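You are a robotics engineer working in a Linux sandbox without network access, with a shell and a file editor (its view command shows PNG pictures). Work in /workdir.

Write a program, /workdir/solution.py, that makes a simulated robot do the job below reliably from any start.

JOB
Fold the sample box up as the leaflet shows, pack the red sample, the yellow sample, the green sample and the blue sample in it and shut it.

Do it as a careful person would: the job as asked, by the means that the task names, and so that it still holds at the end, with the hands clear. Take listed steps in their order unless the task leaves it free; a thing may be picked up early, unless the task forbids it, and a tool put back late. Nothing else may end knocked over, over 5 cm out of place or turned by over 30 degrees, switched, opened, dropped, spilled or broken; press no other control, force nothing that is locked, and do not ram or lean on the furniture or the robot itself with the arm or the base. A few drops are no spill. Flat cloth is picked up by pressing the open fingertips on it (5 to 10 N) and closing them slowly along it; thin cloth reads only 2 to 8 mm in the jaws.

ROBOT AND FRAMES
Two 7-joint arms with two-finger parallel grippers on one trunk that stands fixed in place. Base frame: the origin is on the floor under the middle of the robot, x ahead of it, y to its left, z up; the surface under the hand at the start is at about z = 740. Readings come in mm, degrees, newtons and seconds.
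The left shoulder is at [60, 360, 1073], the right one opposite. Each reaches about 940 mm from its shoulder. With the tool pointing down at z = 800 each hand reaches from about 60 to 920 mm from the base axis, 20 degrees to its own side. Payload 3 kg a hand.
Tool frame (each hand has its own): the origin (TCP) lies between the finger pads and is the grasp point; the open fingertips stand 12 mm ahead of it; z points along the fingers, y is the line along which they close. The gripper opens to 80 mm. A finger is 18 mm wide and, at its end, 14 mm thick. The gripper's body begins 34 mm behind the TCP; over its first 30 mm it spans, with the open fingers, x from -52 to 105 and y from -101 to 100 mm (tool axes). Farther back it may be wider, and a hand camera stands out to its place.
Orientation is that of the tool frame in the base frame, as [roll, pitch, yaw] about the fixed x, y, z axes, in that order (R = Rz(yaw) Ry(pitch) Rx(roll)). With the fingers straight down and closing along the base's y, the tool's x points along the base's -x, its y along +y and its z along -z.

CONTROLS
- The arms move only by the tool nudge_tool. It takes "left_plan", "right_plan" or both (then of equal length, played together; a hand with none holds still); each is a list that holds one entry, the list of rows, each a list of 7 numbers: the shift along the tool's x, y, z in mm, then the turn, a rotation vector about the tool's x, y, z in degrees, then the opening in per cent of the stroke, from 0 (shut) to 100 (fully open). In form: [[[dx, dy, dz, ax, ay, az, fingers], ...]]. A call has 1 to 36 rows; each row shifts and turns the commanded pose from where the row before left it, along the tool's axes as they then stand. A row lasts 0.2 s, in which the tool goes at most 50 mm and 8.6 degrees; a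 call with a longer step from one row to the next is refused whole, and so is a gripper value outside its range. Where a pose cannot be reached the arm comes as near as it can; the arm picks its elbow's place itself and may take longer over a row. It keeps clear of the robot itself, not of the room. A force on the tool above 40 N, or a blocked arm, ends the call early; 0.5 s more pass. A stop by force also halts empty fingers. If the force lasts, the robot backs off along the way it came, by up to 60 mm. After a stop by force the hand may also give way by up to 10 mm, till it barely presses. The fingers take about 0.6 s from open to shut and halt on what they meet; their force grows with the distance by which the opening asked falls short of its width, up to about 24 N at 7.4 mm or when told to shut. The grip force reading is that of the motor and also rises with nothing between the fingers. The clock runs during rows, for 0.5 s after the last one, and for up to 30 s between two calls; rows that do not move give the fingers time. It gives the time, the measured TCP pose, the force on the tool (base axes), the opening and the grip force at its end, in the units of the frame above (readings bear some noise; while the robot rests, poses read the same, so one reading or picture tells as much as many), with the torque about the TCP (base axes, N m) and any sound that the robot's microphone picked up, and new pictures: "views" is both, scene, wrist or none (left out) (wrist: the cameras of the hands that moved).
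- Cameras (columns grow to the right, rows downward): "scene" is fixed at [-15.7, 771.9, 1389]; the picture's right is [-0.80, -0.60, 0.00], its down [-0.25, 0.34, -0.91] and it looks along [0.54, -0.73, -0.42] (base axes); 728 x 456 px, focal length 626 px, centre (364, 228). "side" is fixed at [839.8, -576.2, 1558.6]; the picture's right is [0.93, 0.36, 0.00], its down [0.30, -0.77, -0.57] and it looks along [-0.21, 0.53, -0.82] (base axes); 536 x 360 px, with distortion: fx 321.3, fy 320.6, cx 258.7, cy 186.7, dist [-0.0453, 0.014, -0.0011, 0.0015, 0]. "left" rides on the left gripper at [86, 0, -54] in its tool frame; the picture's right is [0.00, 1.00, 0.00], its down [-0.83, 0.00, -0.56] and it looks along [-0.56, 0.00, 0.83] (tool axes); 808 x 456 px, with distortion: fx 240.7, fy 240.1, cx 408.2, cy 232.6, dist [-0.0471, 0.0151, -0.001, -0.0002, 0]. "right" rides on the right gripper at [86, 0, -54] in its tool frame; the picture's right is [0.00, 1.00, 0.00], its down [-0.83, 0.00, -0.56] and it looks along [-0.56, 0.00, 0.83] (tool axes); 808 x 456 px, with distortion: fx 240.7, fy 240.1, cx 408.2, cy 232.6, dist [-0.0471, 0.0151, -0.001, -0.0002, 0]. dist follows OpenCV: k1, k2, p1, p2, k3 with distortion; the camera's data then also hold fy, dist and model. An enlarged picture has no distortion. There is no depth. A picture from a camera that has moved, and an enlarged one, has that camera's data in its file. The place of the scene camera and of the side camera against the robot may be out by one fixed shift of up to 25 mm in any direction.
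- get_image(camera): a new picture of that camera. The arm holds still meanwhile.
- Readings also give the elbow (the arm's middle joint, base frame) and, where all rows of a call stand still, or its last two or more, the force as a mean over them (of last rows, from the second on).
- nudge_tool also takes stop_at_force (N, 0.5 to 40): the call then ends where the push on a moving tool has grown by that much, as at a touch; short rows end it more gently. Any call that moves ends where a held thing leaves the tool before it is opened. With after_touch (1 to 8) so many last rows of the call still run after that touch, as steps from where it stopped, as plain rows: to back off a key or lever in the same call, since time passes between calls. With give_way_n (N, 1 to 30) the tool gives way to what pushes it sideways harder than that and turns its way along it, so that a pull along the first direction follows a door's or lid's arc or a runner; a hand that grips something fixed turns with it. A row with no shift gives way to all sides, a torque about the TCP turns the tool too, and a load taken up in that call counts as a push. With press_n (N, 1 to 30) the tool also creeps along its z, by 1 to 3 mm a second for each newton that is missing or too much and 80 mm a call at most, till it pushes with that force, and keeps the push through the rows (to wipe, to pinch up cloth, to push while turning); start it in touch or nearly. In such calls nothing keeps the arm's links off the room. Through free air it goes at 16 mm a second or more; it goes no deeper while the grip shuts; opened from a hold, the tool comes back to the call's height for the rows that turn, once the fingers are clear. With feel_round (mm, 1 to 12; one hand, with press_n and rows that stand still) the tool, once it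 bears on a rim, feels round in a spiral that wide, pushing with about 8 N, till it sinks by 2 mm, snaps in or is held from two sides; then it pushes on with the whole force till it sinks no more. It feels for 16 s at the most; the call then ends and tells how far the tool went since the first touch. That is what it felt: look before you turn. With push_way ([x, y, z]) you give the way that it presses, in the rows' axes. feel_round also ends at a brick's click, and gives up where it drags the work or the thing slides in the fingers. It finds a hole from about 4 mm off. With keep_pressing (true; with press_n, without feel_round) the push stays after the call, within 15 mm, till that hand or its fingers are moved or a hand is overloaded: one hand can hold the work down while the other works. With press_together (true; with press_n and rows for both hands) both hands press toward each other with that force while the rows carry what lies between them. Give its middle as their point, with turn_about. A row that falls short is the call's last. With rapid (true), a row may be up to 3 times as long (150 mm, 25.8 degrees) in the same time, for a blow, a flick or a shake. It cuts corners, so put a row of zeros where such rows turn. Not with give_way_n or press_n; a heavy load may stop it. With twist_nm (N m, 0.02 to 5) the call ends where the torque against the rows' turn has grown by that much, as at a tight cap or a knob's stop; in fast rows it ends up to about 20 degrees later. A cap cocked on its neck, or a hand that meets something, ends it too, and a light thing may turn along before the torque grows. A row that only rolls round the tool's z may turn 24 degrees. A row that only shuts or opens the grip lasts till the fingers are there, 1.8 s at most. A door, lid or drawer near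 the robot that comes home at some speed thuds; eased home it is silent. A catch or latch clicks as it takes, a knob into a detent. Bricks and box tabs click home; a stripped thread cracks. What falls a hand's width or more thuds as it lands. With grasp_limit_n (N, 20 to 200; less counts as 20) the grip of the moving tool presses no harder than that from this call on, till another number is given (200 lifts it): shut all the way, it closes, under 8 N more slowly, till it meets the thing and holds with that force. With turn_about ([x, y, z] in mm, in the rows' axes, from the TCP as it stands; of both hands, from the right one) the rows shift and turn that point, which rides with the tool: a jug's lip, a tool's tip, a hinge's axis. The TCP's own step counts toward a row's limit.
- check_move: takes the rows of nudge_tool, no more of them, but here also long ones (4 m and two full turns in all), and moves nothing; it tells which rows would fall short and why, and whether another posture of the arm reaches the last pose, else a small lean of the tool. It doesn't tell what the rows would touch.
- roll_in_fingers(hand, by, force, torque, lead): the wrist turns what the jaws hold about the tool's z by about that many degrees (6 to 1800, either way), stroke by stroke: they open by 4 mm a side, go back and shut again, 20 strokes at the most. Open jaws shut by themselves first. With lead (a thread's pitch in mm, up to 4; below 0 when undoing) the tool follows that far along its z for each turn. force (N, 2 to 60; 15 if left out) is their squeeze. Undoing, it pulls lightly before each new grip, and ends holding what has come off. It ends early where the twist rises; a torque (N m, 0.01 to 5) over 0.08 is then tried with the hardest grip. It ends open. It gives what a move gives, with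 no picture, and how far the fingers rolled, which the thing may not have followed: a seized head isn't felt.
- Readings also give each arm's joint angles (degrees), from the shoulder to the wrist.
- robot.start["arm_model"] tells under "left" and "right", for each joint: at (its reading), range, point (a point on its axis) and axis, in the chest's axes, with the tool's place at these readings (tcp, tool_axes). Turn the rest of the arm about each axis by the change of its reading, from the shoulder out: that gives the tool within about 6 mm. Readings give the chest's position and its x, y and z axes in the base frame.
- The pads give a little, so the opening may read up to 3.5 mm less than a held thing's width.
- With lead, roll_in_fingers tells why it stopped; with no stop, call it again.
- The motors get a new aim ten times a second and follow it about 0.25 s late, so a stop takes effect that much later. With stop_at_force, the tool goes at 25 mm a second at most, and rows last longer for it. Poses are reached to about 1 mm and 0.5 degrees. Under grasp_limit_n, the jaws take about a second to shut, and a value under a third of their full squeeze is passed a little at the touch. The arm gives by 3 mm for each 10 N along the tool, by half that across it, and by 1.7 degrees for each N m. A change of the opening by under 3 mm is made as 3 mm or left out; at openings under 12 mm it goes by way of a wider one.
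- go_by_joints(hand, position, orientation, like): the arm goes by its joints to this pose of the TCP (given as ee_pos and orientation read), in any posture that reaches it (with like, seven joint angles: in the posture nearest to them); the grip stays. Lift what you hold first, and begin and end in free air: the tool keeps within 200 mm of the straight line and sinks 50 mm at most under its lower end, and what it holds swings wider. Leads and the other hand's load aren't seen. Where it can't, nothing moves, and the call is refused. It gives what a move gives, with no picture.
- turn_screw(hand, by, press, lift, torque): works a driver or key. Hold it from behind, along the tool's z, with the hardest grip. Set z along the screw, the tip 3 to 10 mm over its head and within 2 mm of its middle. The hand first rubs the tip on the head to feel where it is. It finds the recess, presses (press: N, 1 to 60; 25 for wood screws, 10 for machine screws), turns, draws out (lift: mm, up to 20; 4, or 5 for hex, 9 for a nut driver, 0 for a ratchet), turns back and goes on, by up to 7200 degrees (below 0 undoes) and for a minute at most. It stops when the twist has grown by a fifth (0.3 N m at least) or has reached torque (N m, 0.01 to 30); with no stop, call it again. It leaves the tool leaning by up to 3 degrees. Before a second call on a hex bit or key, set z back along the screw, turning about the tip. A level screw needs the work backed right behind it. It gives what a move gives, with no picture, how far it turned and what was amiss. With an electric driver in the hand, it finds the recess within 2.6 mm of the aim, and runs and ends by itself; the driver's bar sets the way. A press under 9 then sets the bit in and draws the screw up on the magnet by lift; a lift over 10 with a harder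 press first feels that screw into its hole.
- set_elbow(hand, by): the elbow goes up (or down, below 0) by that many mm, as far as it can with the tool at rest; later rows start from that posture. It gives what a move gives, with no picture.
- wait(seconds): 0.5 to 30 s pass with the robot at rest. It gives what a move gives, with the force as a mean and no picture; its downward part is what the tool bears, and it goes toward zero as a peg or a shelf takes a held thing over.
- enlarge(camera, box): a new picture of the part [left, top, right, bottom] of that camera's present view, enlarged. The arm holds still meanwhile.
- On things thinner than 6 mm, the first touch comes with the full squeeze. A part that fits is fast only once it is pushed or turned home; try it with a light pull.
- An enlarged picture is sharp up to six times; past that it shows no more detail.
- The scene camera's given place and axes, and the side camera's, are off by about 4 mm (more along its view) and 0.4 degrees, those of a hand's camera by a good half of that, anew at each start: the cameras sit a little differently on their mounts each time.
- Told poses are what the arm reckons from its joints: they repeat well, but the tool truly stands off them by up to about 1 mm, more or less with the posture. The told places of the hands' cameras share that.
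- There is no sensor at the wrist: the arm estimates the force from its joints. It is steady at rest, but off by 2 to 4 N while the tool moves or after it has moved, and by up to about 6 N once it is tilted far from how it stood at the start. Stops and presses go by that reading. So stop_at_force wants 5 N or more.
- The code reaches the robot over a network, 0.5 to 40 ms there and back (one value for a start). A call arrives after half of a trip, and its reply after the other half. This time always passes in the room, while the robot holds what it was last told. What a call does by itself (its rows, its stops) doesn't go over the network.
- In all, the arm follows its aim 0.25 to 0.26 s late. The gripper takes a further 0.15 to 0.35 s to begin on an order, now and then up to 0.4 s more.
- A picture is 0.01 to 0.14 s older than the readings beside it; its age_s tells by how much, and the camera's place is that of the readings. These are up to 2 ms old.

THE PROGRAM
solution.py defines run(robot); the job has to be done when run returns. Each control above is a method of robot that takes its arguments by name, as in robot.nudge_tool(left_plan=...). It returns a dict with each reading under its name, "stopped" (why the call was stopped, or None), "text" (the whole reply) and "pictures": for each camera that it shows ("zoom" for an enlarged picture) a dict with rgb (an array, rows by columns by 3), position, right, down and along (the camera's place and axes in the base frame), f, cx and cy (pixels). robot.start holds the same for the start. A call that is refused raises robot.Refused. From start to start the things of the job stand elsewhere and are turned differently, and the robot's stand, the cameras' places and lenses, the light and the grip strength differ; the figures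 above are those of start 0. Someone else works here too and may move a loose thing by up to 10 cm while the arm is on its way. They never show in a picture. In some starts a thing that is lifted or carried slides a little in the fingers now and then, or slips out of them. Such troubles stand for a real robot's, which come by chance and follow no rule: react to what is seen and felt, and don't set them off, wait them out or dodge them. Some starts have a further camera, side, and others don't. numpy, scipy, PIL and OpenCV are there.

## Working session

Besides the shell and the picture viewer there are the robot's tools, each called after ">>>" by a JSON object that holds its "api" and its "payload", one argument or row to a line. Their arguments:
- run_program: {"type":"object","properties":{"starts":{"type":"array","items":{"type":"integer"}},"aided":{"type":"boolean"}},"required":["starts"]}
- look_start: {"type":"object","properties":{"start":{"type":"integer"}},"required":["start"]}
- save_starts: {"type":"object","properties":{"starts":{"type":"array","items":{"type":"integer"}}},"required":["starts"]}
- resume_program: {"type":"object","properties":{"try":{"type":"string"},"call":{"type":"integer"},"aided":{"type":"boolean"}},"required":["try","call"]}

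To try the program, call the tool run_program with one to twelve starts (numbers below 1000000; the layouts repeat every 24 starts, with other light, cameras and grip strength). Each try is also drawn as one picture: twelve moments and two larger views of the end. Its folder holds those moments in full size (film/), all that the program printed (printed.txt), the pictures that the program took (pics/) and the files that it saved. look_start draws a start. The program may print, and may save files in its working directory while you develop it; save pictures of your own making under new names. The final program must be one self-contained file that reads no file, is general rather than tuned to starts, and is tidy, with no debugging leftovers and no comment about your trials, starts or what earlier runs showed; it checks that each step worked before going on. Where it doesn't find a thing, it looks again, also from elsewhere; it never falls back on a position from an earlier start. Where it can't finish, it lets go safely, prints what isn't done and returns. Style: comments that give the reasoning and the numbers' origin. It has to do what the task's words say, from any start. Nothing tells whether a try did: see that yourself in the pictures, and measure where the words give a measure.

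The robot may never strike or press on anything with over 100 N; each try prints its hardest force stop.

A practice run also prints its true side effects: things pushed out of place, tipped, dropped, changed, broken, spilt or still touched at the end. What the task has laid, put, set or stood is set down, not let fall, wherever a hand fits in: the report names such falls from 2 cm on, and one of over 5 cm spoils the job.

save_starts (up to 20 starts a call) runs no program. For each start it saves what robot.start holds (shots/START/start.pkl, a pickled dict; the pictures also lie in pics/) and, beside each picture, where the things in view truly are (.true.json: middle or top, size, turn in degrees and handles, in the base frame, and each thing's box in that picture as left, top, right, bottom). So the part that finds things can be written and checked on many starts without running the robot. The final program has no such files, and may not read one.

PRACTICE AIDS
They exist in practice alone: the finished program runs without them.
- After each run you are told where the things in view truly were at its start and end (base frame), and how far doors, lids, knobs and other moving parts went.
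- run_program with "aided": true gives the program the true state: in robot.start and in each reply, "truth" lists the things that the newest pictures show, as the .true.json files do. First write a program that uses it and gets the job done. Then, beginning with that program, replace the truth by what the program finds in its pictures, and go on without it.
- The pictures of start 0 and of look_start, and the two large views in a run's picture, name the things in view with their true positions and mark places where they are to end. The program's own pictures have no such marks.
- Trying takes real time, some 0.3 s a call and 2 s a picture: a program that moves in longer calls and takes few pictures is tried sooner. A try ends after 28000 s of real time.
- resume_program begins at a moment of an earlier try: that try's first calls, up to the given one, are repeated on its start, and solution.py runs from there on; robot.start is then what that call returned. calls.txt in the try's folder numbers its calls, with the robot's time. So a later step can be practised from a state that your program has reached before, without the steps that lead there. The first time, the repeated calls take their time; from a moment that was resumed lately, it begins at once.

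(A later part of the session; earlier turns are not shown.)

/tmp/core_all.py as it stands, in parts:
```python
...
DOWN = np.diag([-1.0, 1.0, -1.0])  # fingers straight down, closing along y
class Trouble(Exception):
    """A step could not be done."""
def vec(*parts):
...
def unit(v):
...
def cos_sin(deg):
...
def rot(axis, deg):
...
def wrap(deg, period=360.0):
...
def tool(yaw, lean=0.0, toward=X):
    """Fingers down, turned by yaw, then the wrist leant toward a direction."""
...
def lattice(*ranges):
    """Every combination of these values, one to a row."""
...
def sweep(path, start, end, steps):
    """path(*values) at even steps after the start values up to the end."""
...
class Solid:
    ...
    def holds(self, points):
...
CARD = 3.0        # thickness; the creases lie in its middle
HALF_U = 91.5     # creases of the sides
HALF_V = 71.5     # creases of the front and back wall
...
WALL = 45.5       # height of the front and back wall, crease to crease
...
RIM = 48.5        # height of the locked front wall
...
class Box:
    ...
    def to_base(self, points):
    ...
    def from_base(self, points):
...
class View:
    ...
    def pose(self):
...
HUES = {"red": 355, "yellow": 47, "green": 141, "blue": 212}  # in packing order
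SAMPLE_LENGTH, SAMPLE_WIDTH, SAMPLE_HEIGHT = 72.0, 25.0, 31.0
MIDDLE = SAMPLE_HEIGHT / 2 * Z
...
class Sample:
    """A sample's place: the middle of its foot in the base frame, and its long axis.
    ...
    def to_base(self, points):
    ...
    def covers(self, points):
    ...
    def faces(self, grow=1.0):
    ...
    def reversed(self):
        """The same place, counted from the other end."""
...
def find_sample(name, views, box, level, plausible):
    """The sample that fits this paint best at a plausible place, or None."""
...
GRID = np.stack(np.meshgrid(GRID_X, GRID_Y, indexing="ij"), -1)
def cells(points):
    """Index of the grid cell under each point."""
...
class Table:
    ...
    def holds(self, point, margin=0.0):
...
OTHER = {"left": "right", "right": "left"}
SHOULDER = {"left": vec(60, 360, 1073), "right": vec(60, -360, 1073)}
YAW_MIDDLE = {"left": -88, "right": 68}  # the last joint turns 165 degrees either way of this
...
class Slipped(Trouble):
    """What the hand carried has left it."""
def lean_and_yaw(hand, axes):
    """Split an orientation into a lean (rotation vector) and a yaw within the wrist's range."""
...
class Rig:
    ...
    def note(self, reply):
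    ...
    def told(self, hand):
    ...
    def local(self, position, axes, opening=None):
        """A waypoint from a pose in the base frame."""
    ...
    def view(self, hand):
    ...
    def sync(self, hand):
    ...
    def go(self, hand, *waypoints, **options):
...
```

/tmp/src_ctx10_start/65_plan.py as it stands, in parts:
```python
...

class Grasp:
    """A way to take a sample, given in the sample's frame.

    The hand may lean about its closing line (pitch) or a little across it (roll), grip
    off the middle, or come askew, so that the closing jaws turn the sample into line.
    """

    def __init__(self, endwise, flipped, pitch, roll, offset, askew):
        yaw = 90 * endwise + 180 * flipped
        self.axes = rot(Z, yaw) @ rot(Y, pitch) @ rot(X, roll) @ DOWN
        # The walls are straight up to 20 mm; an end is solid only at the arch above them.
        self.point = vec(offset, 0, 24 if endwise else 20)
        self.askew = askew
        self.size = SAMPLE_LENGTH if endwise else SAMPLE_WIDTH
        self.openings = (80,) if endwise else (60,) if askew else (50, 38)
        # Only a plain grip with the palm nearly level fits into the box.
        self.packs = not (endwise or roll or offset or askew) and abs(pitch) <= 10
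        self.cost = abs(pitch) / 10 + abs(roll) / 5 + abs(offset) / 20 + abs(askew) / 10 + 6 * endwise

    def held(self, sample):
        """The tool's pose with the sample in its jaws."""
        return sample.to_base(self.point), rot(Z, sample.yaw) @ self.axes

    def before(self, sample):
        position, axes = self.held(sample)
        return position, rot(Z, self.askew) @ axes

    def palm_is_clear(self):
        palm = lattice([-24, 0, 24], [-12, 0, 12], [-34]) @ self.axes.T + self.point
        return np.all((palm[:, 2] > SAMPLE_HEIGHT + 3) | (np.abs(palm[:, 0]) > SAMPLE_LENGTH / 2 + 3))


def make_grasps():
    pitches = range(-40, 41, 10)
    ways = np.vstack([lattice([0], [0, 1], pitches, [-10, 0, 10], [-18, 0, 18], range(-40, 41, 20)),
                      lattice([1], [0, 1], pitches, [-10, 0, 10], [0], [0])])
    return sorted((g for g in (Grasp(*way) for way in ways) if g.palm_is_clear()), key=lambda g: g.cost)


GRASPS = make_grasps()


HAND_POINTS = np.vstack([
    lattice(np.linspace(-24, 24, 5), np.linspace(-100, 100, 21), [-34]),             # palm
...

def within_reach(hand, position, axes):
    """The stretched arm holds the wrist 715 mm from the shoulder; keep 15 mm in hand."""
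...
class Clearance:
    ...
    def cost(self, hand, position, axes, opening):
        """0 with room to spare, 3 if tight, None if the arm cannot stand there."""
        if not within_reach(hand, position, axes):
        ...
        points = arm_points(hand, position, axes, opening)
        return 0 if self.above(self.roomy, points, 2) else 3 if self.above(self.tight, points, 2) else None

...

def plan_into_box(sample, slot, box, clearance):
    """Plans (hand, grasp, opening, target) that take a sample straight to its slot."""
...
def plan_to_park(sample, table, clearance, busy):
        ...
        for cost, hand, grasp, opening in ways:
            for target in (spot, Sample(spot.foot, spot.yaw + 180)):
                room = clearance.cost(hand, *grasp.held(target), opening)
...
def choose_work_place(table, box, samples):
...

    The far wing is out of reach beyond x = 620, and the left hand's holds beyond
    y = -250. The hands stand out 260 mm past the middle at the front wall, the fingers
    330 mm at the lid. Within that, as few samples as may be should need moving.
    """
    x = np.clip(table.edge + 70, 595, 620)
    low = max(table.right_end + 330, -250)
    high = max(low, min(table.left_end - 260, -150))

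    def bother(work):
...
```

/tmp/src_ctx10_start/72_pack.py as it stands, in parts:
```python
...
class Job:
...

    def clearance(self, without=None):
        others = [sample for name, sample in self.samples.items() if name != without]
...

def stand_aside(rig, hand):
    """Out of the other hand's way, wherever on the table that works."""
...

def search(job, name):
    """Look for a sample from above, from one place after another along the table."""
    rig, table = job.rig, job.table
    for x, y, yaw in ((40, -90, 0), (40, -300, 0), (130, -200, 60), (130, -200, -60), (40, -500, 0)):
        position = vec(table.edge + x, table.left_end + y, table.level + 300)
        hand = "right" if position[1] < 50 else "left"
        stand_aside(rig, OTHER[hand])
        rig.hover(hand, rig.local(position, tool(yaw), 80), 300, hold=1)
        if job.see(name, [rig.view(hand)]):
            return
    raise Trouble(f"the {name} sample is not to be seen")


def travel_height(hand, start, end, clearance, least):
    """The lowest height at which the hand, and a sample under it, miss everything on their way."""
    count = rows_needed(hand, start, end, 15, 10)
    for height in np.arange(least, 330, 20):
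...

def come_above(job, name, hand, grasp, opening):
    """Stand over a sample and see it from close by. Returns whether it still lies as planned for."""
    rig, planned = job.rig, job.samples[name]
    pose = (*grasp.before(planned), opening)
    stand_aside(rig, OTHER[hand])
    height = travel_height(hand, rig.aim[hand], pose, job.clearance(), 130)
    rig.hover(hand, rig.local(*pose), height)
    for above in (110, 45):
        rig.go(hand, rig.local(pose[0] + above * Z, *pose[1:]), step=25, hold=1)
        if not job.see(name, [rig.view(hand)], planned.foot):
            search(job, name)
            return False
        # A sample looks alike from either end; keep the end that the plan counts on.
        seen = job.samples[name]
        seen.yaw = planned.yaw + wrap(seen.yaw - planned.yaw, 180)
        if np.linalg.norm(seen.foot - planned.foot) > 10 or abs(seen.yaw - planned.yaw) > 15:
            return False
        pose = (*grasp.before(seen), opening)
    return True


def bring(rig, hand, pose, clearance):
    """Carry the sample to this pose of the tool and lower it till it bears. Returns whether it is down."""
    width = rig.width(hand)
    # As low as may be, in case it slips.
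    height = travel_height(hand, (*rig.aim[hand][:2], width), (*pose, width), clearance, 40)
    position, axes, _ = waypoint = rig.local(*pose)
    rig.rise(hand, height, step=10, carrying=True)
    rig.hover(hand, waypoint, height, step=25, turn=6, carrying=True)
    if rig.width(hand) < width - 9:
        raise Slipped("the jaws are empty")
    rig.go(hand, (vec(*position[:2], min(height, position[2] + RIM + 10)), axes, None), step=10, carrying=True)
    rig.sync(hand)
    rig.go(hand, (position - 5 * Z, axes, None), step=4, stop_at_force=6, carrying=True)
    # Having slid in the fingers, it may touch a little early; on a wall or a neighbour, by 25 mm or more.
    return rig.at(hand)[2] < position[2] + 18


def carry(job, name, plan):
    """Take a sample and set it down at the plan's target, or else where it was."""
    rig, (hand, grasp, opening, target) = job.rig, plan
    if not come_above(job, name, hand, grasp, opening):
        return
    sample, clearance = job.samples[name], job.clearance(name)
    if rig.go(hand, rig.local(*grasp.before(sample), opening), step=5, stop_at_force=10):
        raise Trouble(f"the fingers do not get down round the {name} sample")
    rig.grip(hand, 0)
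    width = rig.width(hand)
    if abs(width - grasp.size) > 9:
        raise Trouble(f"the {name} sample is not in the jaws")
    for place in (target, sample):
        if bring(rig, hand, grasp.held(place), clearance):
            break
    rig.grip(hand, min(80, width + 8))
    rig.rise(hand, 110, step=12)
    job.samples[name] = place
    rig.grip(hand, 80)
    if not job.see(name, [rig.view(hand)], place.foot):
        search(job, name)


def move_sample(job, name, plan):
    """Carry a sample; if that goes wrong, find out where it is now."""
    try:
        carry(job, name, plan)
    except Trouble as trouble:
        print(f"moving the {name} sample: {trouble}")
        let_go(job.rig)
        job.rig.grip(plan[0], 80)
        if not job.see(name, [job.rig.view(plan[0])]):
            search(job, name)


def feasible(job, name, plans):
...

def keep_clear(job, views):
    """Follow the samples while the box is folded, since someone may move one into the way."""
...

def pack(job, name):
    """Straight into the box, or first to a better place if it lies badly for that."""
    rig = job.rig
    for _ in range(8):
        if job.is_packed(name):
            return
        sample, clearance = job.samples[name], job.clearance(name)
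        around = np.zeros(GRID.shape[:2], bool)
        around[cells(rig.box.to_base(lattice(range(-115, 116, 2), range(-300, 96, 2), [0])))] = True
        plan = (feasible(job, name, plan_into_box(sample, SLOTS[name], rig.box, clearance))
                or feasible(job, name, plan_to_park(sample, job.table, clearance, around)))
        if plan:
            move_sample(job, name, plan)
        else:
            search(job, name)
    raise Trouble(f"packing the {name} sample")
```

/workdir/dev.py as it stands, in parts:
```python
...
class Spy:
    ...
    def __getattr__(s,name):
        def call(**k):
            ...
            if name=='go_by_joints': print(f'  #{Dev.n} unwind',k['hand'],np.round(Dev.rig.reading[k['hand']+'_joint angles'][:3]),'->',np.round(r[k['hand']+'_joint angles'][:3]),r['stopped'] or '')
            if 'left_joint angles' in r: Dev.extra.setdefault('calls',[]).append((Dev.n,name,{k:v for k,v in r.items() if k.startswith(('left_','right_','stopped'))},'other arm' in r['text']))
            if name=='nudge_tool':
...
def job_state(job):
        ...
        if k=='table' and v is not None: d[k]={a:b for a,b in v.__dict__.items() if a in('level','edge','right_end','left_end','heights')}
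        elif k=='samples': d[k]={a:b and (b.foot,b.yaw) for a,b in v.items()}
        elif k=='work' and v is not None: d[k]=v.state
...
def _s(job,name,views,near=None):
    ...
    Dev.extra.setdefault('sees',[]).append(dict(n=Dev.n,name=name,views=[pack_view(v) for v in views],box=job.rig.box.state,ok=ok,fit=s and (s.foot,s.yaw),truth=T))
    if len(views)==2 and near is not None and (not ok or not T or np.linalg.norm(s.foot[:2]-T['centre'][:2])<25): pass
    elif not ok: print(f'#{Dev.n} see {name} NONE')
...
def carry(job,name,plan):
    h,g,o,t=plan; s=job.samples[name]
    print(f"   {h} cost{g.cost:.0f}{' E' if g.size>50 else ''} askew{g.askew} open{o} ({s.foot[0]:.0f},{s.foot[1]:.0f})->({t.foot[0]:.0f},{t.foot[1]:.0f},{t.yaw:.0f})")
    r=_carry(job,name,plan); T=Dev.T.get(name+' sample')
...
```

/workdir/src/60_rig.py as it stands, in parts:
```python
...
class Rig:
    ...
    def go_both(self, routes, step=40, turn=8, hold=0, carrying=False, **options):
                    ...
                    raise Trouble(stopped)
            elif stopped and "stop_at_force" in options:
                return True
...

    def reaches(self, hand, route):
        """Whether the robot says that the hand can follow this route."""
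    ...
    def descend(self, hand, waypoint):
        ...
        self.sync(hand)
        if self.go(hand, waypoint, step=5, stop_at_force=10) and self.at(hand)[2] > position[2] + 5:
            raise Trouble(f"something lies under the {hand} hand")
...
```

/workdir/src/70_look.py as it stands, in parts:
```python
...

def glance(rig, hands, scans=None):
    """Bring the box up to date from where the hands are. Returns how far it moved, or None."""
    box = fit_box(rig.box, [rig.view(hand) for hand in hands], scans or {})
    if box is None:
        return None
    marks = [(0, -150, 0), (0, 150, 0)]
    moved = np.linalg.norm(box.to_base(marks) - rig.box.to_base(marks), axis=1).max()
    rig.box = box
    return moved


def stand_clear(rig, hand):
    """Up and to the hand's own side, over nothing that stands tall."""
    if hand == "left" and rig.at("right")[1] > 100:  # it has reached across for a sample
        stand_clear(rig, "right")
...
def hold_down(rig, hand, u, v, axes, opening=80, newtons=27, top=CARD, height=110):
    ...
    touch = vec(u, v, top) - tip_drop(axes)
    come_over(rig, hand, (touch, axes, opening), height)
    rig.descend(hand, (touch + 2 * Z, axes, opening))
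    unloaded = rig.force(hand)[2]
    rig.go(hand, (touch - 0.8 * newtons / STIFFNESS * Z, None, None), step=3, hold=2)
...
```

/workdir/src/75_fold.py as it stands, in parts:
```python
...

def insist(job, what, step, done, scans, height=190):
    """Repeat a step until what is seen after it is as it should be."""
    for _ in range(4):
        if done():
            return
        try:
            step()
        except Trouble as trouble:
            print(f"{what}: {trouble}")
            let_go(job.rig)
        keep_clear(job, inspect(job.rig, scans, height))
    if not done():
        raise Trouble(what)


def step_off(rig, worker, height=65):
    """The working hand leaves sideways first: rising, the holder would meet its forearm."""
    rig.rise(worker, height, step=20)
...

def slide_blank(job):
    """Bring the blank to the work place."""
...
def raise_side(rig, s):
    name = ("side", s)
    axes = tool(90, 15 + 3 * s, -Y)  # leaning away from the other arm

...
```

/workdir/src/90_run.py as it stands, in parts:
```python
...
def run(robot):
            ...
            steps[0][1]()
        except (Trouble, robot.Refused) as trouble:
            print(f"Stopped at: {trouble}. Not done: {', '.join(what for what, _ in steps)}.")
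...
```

```bash
cd /workdir; python3 - <<'E'
from ed import *
s=open('src/65_plan.py').read()
a=s.index('class Grasp:'); b=s.index('HAND_POINTS = ')
s=s[:a]+'''class Grasp:
    """A way to take a sample, given in the sample's frame.

    The hand may lean about its closing line (pitch) or a little across it (roll), grip
    off the middle, or come askew or aside, so that the closing jaws bring the sample into line.
    """

    def __init__(self, endwise, flipped, pitch, roll, offset, askew, aside):
        yaw = 90 * endwise + 180 * flipped
        self.axes = rot(Z, yaw) @ rot(Y, pitch) @ rot(X, roll) @ DOWN
        # The walls are straight up to 20 mm; an end is solid only at the arch above them.
        self.point = vec(0, offset, 24) if endwise else vec(offset, 0, 20)
        self.endwise, self.askew, self.aside = endwise, askew, aside
        self.size = SAMPLE_LENGTH if endwise else SAMPLE_WIDTH
        self.openings = (80,) if endwise or aside else (60,) if askew else (50, 38)
        # Only a plain grip with the palm nearly level fits into the box.
        self.packs = not (endwise or roll or offset or askew or aside) and abs(pitch) <= 10
        self.cost = (abs(pitch) + abs(askew)) / 10 + (abs(roll) + abs(aside)) / 5 + abs(offset) / 20 + 6 * endwise

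    def held(self, sample):
        """The tool's pose with the sample in its jaws. Upside down, its arch lies low."""
        lower = 7 * (self.endwise and abs(wrap(sample.roll)) > 135)
        return sample.to_base(self.point - lower * Z), sample.axes @ self.axes

    def before(self, sample):
        position, axes = self.held(sample)
        axes = rot(Z, self.askew) @ axes
        return position + self.aside * axes[:, 1] * (1, 1, 0), axes

    def palm_is_clear(self):
        palm = lattice([-24, 0, 24], [-12, 0, 12], [-34]) @ self.axes.T + self.point
        return np.all((palm[:, 2] > SAMPLE_HEIGHT + 3) | (np.abs(palm[:, 0]) > SAMPLE_LENGTH / 2 + 3))


def make_grasps():
    pitches, rolls = range(-40, 41, 10), [-10, 0, 10]
    ways = np.vstack([
        lattice([0], [0, 1], pitches, rolls, [-18, 0, 18], range(-40, 41, 20), [0]),
        lattice([1], [0, 1], pitches, rolls, [-6, 0, 6], [0], [0]),
        # The arm reaches furthest with the hand leaning by 45 degrees, and by a sample's very end.
        lattice([0], [0, 1], [-45, -36, 36, 45], [-5, 0, 5], [-27, 27], range(-50, 51, 10), [-16, 0, 16])])
    return sorted((g for g in (Grasp(*way) for way in ways) if g.palm_is_clear()), key=lambda g: g.cost)


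GRASPS = make_grasps()
'''+s[b:]
open('src/65_plan.py','w').write(s)
fn('65','within_reach','''def stretch(hand, position, axes):
    """How far the wrist is from the shoulder; 715 mm with the arm straight."""
    return np.linalg.norm(wrist_centre(hand, position, axes) - SHOULDER[hand])


def within_reach(hand, position, axes):
    if not 320 < stretch(hand, position, axes) < 707:
        return False
    bearing = np.degrees(np.arctan2(*(position - SHOULDER[hand])[1::-1]))
    last_joint = lean_and_yaw(hand, axes)[1] - YAW_MIDDLE[hand] - bearing + (-22 if hand == "left" else 22)
    return abs(last_joint) < 140
''')
sub('65','''        return 0 if self.above(self.roomy, points, 2) else 3 if self.above(self.tight, points, 2) else None''',
'''        if not self.above(self.tight, points, 2):
            return None
        return 3 * (not self.above(self.roomy, points, 2)) + 4 * (stretch(hand, position, axes) > 698)''')
sub('65','"""0 with room to spare, 3 if tight, None if the arm cannot stand there."""','"""0 with room and reach to spare, more if either is tight, None if the arm cannot stand there."""')
fn('65','plan_into_box','''def free_place(name, box, others):
    """The place in the box, nearest to a slot, where a sample and the fingers miss the others."""
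    needs = np.vstack([lattice(np.linspace(-36, 36, 13), [-12, 0, 12], [0]),
                       lattice([-9, 0, 9], [-28, -20, 20, 28], [0])])

    def detour(place):
        return min(np.linalg.norm(place[:2] - slot) + 10 * (own != name) for own, slot in SLOTS.items()) + place[2]

    for u, v, yaw in sorted(lattice(range(-72, 73, 4), range(-47, 48, 4), [0, 90]), key=detour):
        place = Sample(box.to_base((u, v, CARD)), box["yaw"] + yaw)
        points = place.to_base(needs)
        if np.all(np.abs(box.from_base(points)[:, :2]) < (84, 60)) and not any(s.covers(points) for s in others):
            return place
    raise Trouble(f"no room in the box for the {name} sample")


def plan_into_box(sample, place, clearance):
    """Plans (hand, grasp, opening, target) that take a sample straight to its place."""
    plans = []
    for cost, hand, grasp, opening in holds_on(sample, clearance, [g for g in GRASPS if g.packs]):
        for target in (Sample(place.foot, place.yaw + turn, 0, sample.roll) for turn in (0, 180)):
            if within_reach(hand, *grasp.held(target)):
                turn = np.diff([lean_and_yaw(hand, grasp.held(s)[1])[1] for s in (sample, target)])[0]
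                plans.append((cost + abs(turn) / 180, (hand, grasp, opening, target)))
    return [plan for _, plan in sorted(plans, key=lambda p: p[0])]
''')
sub('65',"for target in (spot, Sample(spot.foot, spot.yaw + 180)):","for target in (Sample(spot.foot, spot.yaw + turn, 0, sample.roll) for turn in (0, 180)):")
sub('65','''    The far wing is out of reach beyond x = 620, and the left hand's holds beyond
    y = -250. The hands stand out 260 mm past the middle at the front wall, the fingers
    330 mm at the lid. Within that, as few samples as may be should need moving.
''','''    The far wing is out of reach beyond x = 620. The hands stand out 260 mm past the
    middle at the front wall, the fingers 330 mm at the lid, and beyond y = -215 the left
    arm nears its full stretch. Within that, as few samples as may be should need moving.
''')
sub('65','''    low = max(table.right_end + 330, -250)
    high = max(low, min(table.left_end - 260, -150))
''','''    high = min(table.left_end - 260, -150)
    low = min(high, max(table.right_end + 330, -215))
''')

# ---- rig
sub('60','''            elif stopped and "stop_at_force" in options:''','''            elif stopped and "stop_at_force" in options and "its limit" not in stopped:''')
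sub('60','''    def reaches(self''','''    def elbow_out(self, hand):
        """Each forearm bulges by 85 mm toward the other; an elbow swung outward turns that away."""
        line = unit(wrist_centre(hand, *self.told(hand)) - SHOULDER[hand])
        upper = vec(*self.reading[hand + "_elbow"]) - SHOULDER[hand]
        radius = upper - line * (upper @ line)
        swing, side = (33, 1) if hand == "left" else (20, -1)
        drop = radius[2] - np.linalg.norm(radius) * np.hypot(*line[:2]) * cos_sin(swing)[0]
        if drop > 3 and side * radius @ np.cross(Z, line) > 0:
            with suppress(self.robot.Refused):
                self.note(self.robot.set_elbow(hand=hand, by=-float(drop)))

    def reaches(self''')
sub('60','''        if self.go(hand, waypoint, step=5, stop_at_force=10) and self.at(hand)[2] > position[2] + 5:''','''        # Meeting the table at 25 mm/s is a blow of 40 N, so the last 6 mm go slowly.
        last = sweep(lambda height: (position + height * Z, axes, opening), 7.5, 0, 5)
        if self.go(hand, *last, step=5, stop_at_force=10) and self.at(hand)[2] > position[2] + 5:''')

# ---- look
fn('70','glance','''def glance(rig, hands, scans=None):
    """Bring the box up to date from where the hands are. Returns how far it moved, or None."""
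    views = [rig.view(hand) for hand in hands]
    box = fit_box(rig.box, views, scans or {})
    if box is None:
        return None
    marks = [(0, -150, 0), (0, 150, 0)]
    moved = np.linalg.norm(box.to_base(marks) - rig.box.to_base(marks), axis=1).max()
    # Part of the box, seen from close by, can match at a wrong place: a shift has to be plain.
    if moved > 5 and not borne_out(box, views, share=0.85):
        return None
    rig.box = box
    return moved
''')
sub('70','''    come_over(rig, hand, (touch, axes, opening), height)
''','''    come_over(rig, hand, (touch, axes, opening), height)
    rig.elbow_out(hand)
''')

# ---- fold
fn('75','insist','''def insist(job, what, step, done, scans, height=190):
    """Repeat a step until what is seen after it is as it should be."""
    for _ in range(6):
        if done():
            return
        try:
            if not bring_to_work_place(job):
                step()
        except Trouble as trouble:
            print(f"{what}: {trouble}")
            let_go(job.rig)
        follow_samples(job, inspect(job.rig, scans, height))
        if job.box_is_empty():
            clear_the_way(job)
    if not done():
        raise Trouble(what)
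''')
fn('75','slide_blank','''def bring_to_work_place(job):
    """Slide the empty box nearer if it is too far off to be worked on. Returns whether it was."""
    rig, work = job.rig, job.work
    if np.linalg.norm(work.origin - rig.box.origin) > 25 and job.box_is_empty():
        drag_blank(rig, work)
    elif abs(wrap(rig.box["yaw"])) > 8 and rig.box["top"] < 8:
        turn_blank(rig, work)
    else:
        return False
    return True


def slide_blank(job):
    rig, work = job.rig, job.work
    insist(job, "sliding the blank", lambda: turn_blank(rig, work),
           lambda: np.linalg.norm(work.origin - rig.box.origin) < 8 and abs(wrap(rig.box["yaw"])) < 2, {})
''')
sub('75',"axes = tool(90, 15 + 3 * s, -Y)  # leaning away from the other arm","axes = tool(90, 23, -Y)  # leaning less, the two forearms would touch")

# ---- pack
s=open('src/72_pack.py').read()
a=s.index('    def clearance('); b=s.index('def stand_aside')
s=s[:a]+'''    def others(self, name):
        return [sample for other, sample in self.samples.items() if other != name]

    def clearance(self, without=None):
        return Clearance(self.table, self.rig.box, self.others(without))

    def is_packed(self, name):
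        """Within the walls, and low enough for the lid."""
        points = self.rig.box.from_base(self.samples[name].faces())
        return np.all(np.abs(points) < (HALF_U + 3, HALF_V, WALL))

    def box_is_empty(self):
        return not any(self.is_packed(name) for name in HUES)

    def see(self, name, views, near=None):
        """Update a sample from these views. Returns whether it was found."""
        def plausible(foot):
            """On the job's own table, short of the tray of pots at its right end."""
            return (self.table.holds(foot, -25) and foot[1] > self.table.right_end + 30
                    and (near is None or np.linalg.norm((foot - near)[:2]) < 140))

        found = find_sample(name, views, self.rig.box, self.table.level, plausible)
        if found:
            self.samples[name] = found
        return found is not None


'''+s[b:]
open('src/72_pack.py','w').write(s)
fn('72','search','''def search(job, name):
    """Look for a sample from above: round the box, then from place to place along the table."""
    rig, table = job.rig, job.table
    places = [(rig.box["x"] - 20, rig.box["y"] + 150, yaw) for yaw in (0, -90)]
    places += [(table.edge + x, table.left_end + y, yaw) for x, y, yaw in
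               ((40, -90, 0), (40, -300, 0), (130, -200, 60), (130, -200, -60), (40, -500, 0))]
    views = []
    for x, y, yaw in places:
        hand = "right" if y < 50 else "left"
        stand_aside(rig, OTHER[hand])
        rig.hover(hand, rig.local(vec(x, y, table.level + 300), tool(yaw), 80), 300, hold=1)
        views = [rig.view(hand)] + views[:1]
        if len(views) > 1 and (job.see(name, views) or job.see(name, views[:1])):
            return
    raise Trouble(f"the {name} sample is not to be seen")
''')
fn('72','come_above','''def come_above(job, name, hand, grasp, opening):
    """Stand over a sample and see it from close by. Returns whether it still lies as planned for."""
    rig, planned = job.rig, job.samples[name]
    position, axes = grasp.before(planned)
    stand_aside(rig, OTHER[hand])
    height = travel_height(hand, rig.aim[hand], (position, axes, opening), job.clearance(), 150)
    rig.hover(hand, rig.local(position, axes, 80), height)
    views = []
    for above in (130, 65):
        rig.go(hand, rig.local(position + above * Z, axes, 80), step=25, hold=1)
        views.insert(0, rig.view(hand))
    if not (job.see(name, views, planned.foot) or job.see(name, views[:1], planned.foot)):
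        rig.rise(hand, height)
        search(job, name)
        return False
    # A sample looks alike from either end; keep the end that the plan counts on.
    seen = job.samples[name]
    seen = job.samples[name] = seen.reversed() if abs(wrap(seen.yaw - planned.yaw)) > 90 else seen
    return np.linalg.norm(seen.foot - planned.foot) < 10 and seen.axes[:, 0] @ planned.axes[:, 0] > cos_sin(15)[0]
''')
fn('72','bring','''def bring(rig, hand, pose, clearance):
    """Carry the sample to this pose of the tool and lower it till it bears. Returns whether it is down."""
    width = rig.width(hand)
    height = travel_height(hand, (*rig.aim[hand][:2], width), (*pose, width), clearance, 40)
    position, axes, _ = waypoint = rig.local(*pose)
    rig.rise(hand, height, step=10, carrying=True)
    rig.hover(hand, waypoint, height, step=25, turn=6, hold=1, carrying=True)
    if np.all(np.abs(position[:2]) < (HALF_U, HALF_V)):
        glance(rig, [hand])
    if rig.width(hand) < SAMPLE_WIDTH - 9:
        raise Slipped("the jaws are empty")
    rig.go(hand, (vec(*position[:2], min(height, position[2] + RIM + 10)), axes, None), step=10, carrying=True)
    rig.sync(hand)
    rig.go(hand, (position - 8 * Z, axes, None), step=4, stop_at_force=6, carrying=True)
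    # Having slid in the fingers, it may touch a little early; on a wall or a neighbour, by 25 mm or more.
    return rig.at(hand)[2] < position[2] + 18
''')
fn('72','carry','''def carry(job, name, plan):
    """Take a sample and set it down at the plan's target, or else where it was. Returns whether it got there."""
    rig, (hand, grasp, opening, target) = job.rig, plan
    if not come_above(job, name, hand, grasp, opening):
        return False
    sample, clearance = job.samples[name], job.clearance(name)
    position, axes, _ = waypoint = rig.local(*grasp.before(sample), opening)
    rig.go(hand, (position + 55 * Z, axes, opening), hold=3)
    if rig.go(hand, waypoint, step=5, stop_at_force=10):
        raise Trouble("the fingers do not get down round it")
    rig.grip(hand, 0)
    width = rig.width(hand)
    if not -9 < width - grasp.size < 10 + abs(grasp.askew) / 2:
        raise Trouble("it is not in the jaws")
    for place in (target, sample):
        if bring(rig, hand, grasp.held(place), clearance):
            break
    rig.grip(hand, min(80, rig.width(hand) + 8))
    rig.rise(hand, 110, step=12)
    job.samples[name] = place
    rig.grip(hand, 80)
    if not job.see(name, [rig.view(hand)], place.foot):
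        search(job, name)
    return place is target
''')
fn('72','move_sample','''def move_sample(job, name, plan):
    """Carry a sample; if that goes wrong, find out where it is now. Returns whether it went well."""
    try:
        return carry(job, name, plan)
    except Trouble as trouble:
        print(f"moving the {name} sample: {trouble}")
    let_go(job.rig)
    job.rig.grip(plan[0], 80)
    if not job.see(name, [job.rig.view(plan[0])]):
        search(job, name)
    return False
''')
fn('72','keep_clear','''def follow_samples(job, views):
    """Note the samples that have moved. From over the box, a place is good to a twelfth of its distance."""
    for name, known in list(job.samples.items()):
        doubt = np.linalg.norm(known.foot - job.rig.box.origin) / 12
        if job.see(name, views, known.foot) and np.linalg.norm(job.samples[name].foot - known.foot) < doubt:
            job.samples[name] = known


def make_way(job, name):
    """For a sample that cannot go straight into the box: put it somewhere better, or else its neighbour."""
    box, foot = job.rig.box, job.samples[name].foot
    busy = np.zeros(GRID.shape[:2], bool)
    busy[cells(box.to_base(lattice(range(-115, 116, 2), range(-300, 96, 2), [0])))] = True
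    distance = {other: np.linalg.norm(sample.foot - foot) for other, sample in job.samples.items()}
    for other in sorted(distance, key=distance.get):
        if distance[other] < 130 and not job.is_packed(other):
            plan = feasible(job, other, plan_to_park(job.samples[other], job.table, job.clearance(other), busy))
            if plan:
                move_sample(job, other, plan)
                return
            busy |= np.linalg.norm(GRID - foot[:2], axis=2) < 150
    search(job, name)
''')
fn('72','pack','''def pack(job, name):
    """Put a sample into the box. One that falls in is taken again and set down, if the fingers get at it."""
    rig, settled = job.rig, True
    for _ in range(10):
        if settled and job.is_packed(name):
            return
        place = free_place(name, rig.box, job.others(name))
        plan = feasible(job, name, plan_into_box(job.samples[name], place, job.clearance(name)))
        if plan:
            settled = move_sample(job, name, plan)
            follow_samples(job, inspect(rig, LEANING, HIGH))
        elif job.is_packed(name):
            return
        else:
            make_way(job, name)
    if not job.is_packed(name):
        raise Trouble(f"packing the {name} sample")
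''')
sub('90',"except (Trouble, robot.Refused) as trouble:","except Exception as trouble:  # whatever the cause, the hands have to let go")
# dev
sub('dev.py',"d[k]={a:b and (b.foot,b.yaw) for a,b in v.items()}","d[k]={a:b and (b.foot,b.yaw,b.slope,b.roll) for a,b in v.items()}")
sub('dev.py',"askew{g.askew} open{o}","askew{g.askew} aside{g.aside} lean{np.degrees(np.arccos(-g.axes[2,2])):.0f} open{o}")
sub('dev.py',"    if len(views)==2 and near is not None and (not ok or not T or np.linalg.norm(s.foot[:2]-T['centre'][:2])<25): pass","    if ok and (s.roll or s.slope or (T and T['tilt']>10)) and views[0].pose()[0][2]<1200 and np.linalg.norm(s.foot-views[0].pose()[0])<450: print(f'#{Dev.n} see{len(views)} {name}',s.foot+MIDDLE,f'yaw{s.yaw:.0f} slope{s.slope:.0f} roll{wrap(s.roll):.0f}',T and (T['centre'],T['yaw'],T['tilt']))\n    elif len(views)==2 and near is not None and (not ok or not T or np.linalg.norm(s.foot[:2]-T['centre'][:2])<25): pass")
sub('dev.py',"            if 'left_joint angles' in r:","            if name=='set_elbow' and (VERBOSE or r['stopped']): print(f'  #{Dev.n} elbow',k,np.round(Dev.rig.reading[k['hand']+'_joint angles'][:5]),'->',np.round(r[k['hand']+'_joint angles'][:5]),r['stopped'] or '')\n            if 'left_joint angles' in r:")
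E
cat build.py | head -30; grep -n "keep_clear" src/*; cat > /tmp/far2.py <<'E'
from far import *
import time
for run,n,name in (('073_start4',595,'blue'),('073_start16',534,'yellow')):
    D,t,box,S=state(run,n); T=D['T'][name+' sample']
    s=Sample((*T['centre'][:2],740),T['yaw'])
    for without in ([name],list(S)):
        c=Clearance(t,box,[v for k,v in S.items() if k not in without]); t0=time.time()
        w=holds_on(s,c)
        print(run,without,f'{time.time()-t0:.1f}s',[(round(float(a),1),h,int(g.askew),int(g.aside),o,round(stretch(h,*g.before(s)))) for a,h,g,o in w[:5]])
    print(box.from_base(free_place(name,box,[v for k,v in S.items() if k!=name]).foot))
E
cd /tmp; time python3 far2.py
```

```text
#!/usr/bin/env python3
"""build.py [final] [--resume RUN CALL] [--exp FILE] [--trace name=A,B ...] [-v]"""
import sys,glob,pickle,base64,py_compile
a=sys.argv[1:]
src='\n\n'.join(open(f).read().rstrip('\n')+'\n' for f in sorted(glob.glob('/workdir/src/*.py')))
src=src.replace('import Rotation\n\n\n#','import Rotation\n\n#')
if 'final' not in a:
    res=None; tr={}; ex=''
    if '--resume' in a:
        i=a.index('--resume'); P=pickle.load(open(glob.glob(f'/workdir/runs/{a[i+1]}*/data.pkl')[0],'rb'))['points']; n=int(a[i+2])
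        res=(n,base64.b64encode(P[n][1]).decode()); print('resume at',n,P[n][0])
    if '--exp' in a: ex=open(a[a.index('--exp')+1]).read()
    for x in a:
        if '=' in x: k,v=x.split('='); tr[k]=v.split(',') if v else True
    st='survey drag_blank turn_blank raise_side turn_ear lift_inner_wall raise_front roll_inner_wall press_tabs_home raise_back bend_in_air crease_on_table pack shut_lid'.split()
    src+=f'\nRESUME={res!r}\nTRACE={tr!r}\nVERBOSE={"-v" in a}\nSTAGES={st!r}\n'+open('/workdir/dev.py').read()+ex
open('/workdir/solution.py','w').write(src); py_compile.compile('/workdir/solution.py',doraise=True); print(len(src.splitlines()),'lines')
073_start4 ['blue'] 0.1s [(13.0, 'left', -40, -16, 80, 696), (13.8, 'left', -50, 0, 60, 697), (15.0, 'left', -30, -16, 80, 696), (15.8, 'left', -30, 0, 60, 703), (15.9, 'left', -40, 0, 60, 706)]
073_start4 ['red', 'yellow', 'green', 'blue'] 0.1s [(13.0, 'left', -40, -16, 80, 696), (13.8, 'left', -50, 0, 60, 697), (15.0, 'left', -30, -16, 80, 696), (15.8, 'left', -30, 0, 60, 703), (15.9, 'left', -40, 0, 60, 706)]
[-40.  21.   3.]
073_start16 ['yellow'] 0.1s []
073_start16 ['red', 'yellow', 'green', 'blue'] 0.1s []
[40. 21.  3.]
real	0m1.276s
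user	0m1.171s
sys	0m0.250s
```

```bash
cd /tmp; cat > far3.py <<'E'
from far import *
D,t,box,S=state('073_start16',534); T=D['T']['yellow sample']
s=Sample((*T['centre'][:2],740),T['yaw']); c=Clearance(t,box,[]); out=[]
O=Sample((0,0,0),0)
def fingers_gap(g,op):
    p,a=g.before(O); f=lattice([-9,0,9],[-op/2,op/2,-op/2-7,op/2+7],[12,0,-10])@a.T+p
    return np.max(np.abs(f[:,:2])-(36,12.5),1).min()
for w in lattice([0],[0,1],[-45,-40,-36,36,40,45],[-10,-5,0,5,10],[-31,-27,27,31],range(-60,61,10),[-30,-24,-16,0,16,24,30]):
    g=Grasp(*w); h='left'
    p,a=g.before(s); st=stretch(h,p,a)
    if st>712: continue
    pts=arm_points(h,p,a,80); gap=(pts[:,2]-740-c.tight[cells(pts)])
    out.append((int((gap<2).sum()),fingers_gap(g,80)<3,round(st),[int(x) for x in w],round(fingers_gap(g,80)),bool(within_reach(h,p,a)),bool(g.palm_is_clear()),pts[gap<2][:2].round().tolist()))
for o in sorted(out)[:16]: print('  ',o)
print(sum(o[0]==0 and not o[1] for o in out))
for o in [o for o in sorted(out) if not o[1] and o[0]>0 and abs(o[3][6])==16][:4]: print('  ',o)
E
python3 far3.py
```

```text
   (0, np.False_, 702, [0, 1, 45, 0, -31, 60, 24], 5, True, True, [])
   (0, np.False_, 704, [0, 1, 40, 0, -31, 60, 24], 5, True, True, [])
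   (0, np.False_, 706, [0, 1, 36, 0, -31, 60, 16], 3, True, True, [])
   (0, np.False_, 707, [0, 1, 36, 0, -31, 60, 24], 5, False, True, [])
   (0, np.False_, 708, [0, 1, 36, 0, -27, 60, 16], 3, False, True, [])
   (0, np.True_, 697, [0, 1, 45, 0, -31, 50, 30], -1, True, True, [])
   (0, np.True_, 699, [0, 1, 40, 0, -31, 50, 30], -1, True, True, [])
   (0, np.True_, 699, [0, 1, 45, 0, -27, 50, 30], -3, True, True, [])
   (0, np.True_, 701, [0, 1, 36, 0, -27, 40, 30], -4, True, True, [])
   (0, np.True_, 701, [0, 1, 40, 0, -27, 50, 30], -2, True, True, [])
   (0, np.True_, 702, [0, 1, 36, 0, -31, 50, 30], -1, True, True, [])
   (0, np.True_, 702, [0, 1, 40, 0, -27, 50, 24], 3, True, True, [])
   (0, np.True_, 702, [0, 1, 45, 0, -31, 60, 30], 0, True, True, [])
   (0, np.True_, 703, [0, 1, 45, 0, -27, 60, 16], 3, True, True, [])
   (0, np.True_, 704, [0, 1, 40, 0, -31, 60, 30], 0, True, True, [])
   (0, np.True_, 704, [0, 1, 45, 0, -27, 60, 24], 2, True, True, [])
5
   (1, np.False_, 700, [0, 1, 45, 0, -27, 50, 16], 8, True, True, [[837.0, 198.0, 805.0]])
   (1, np.False_, 702, [0, 1, 40, 0, -27, 50, 16], 8, True, True, [[841.0, 196.0, 812.0]])
   (1, np.False_, 703, [0, 1, 36, 0, -31, 50, 16], 9, True, True, [[843.0, 199.0, 818.0]])
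   (1, np.False_, 705, [0, 1, 36, 0, -27, 40, 16], 6, True, True, [[864.0, 200.0, 818.0]])
```

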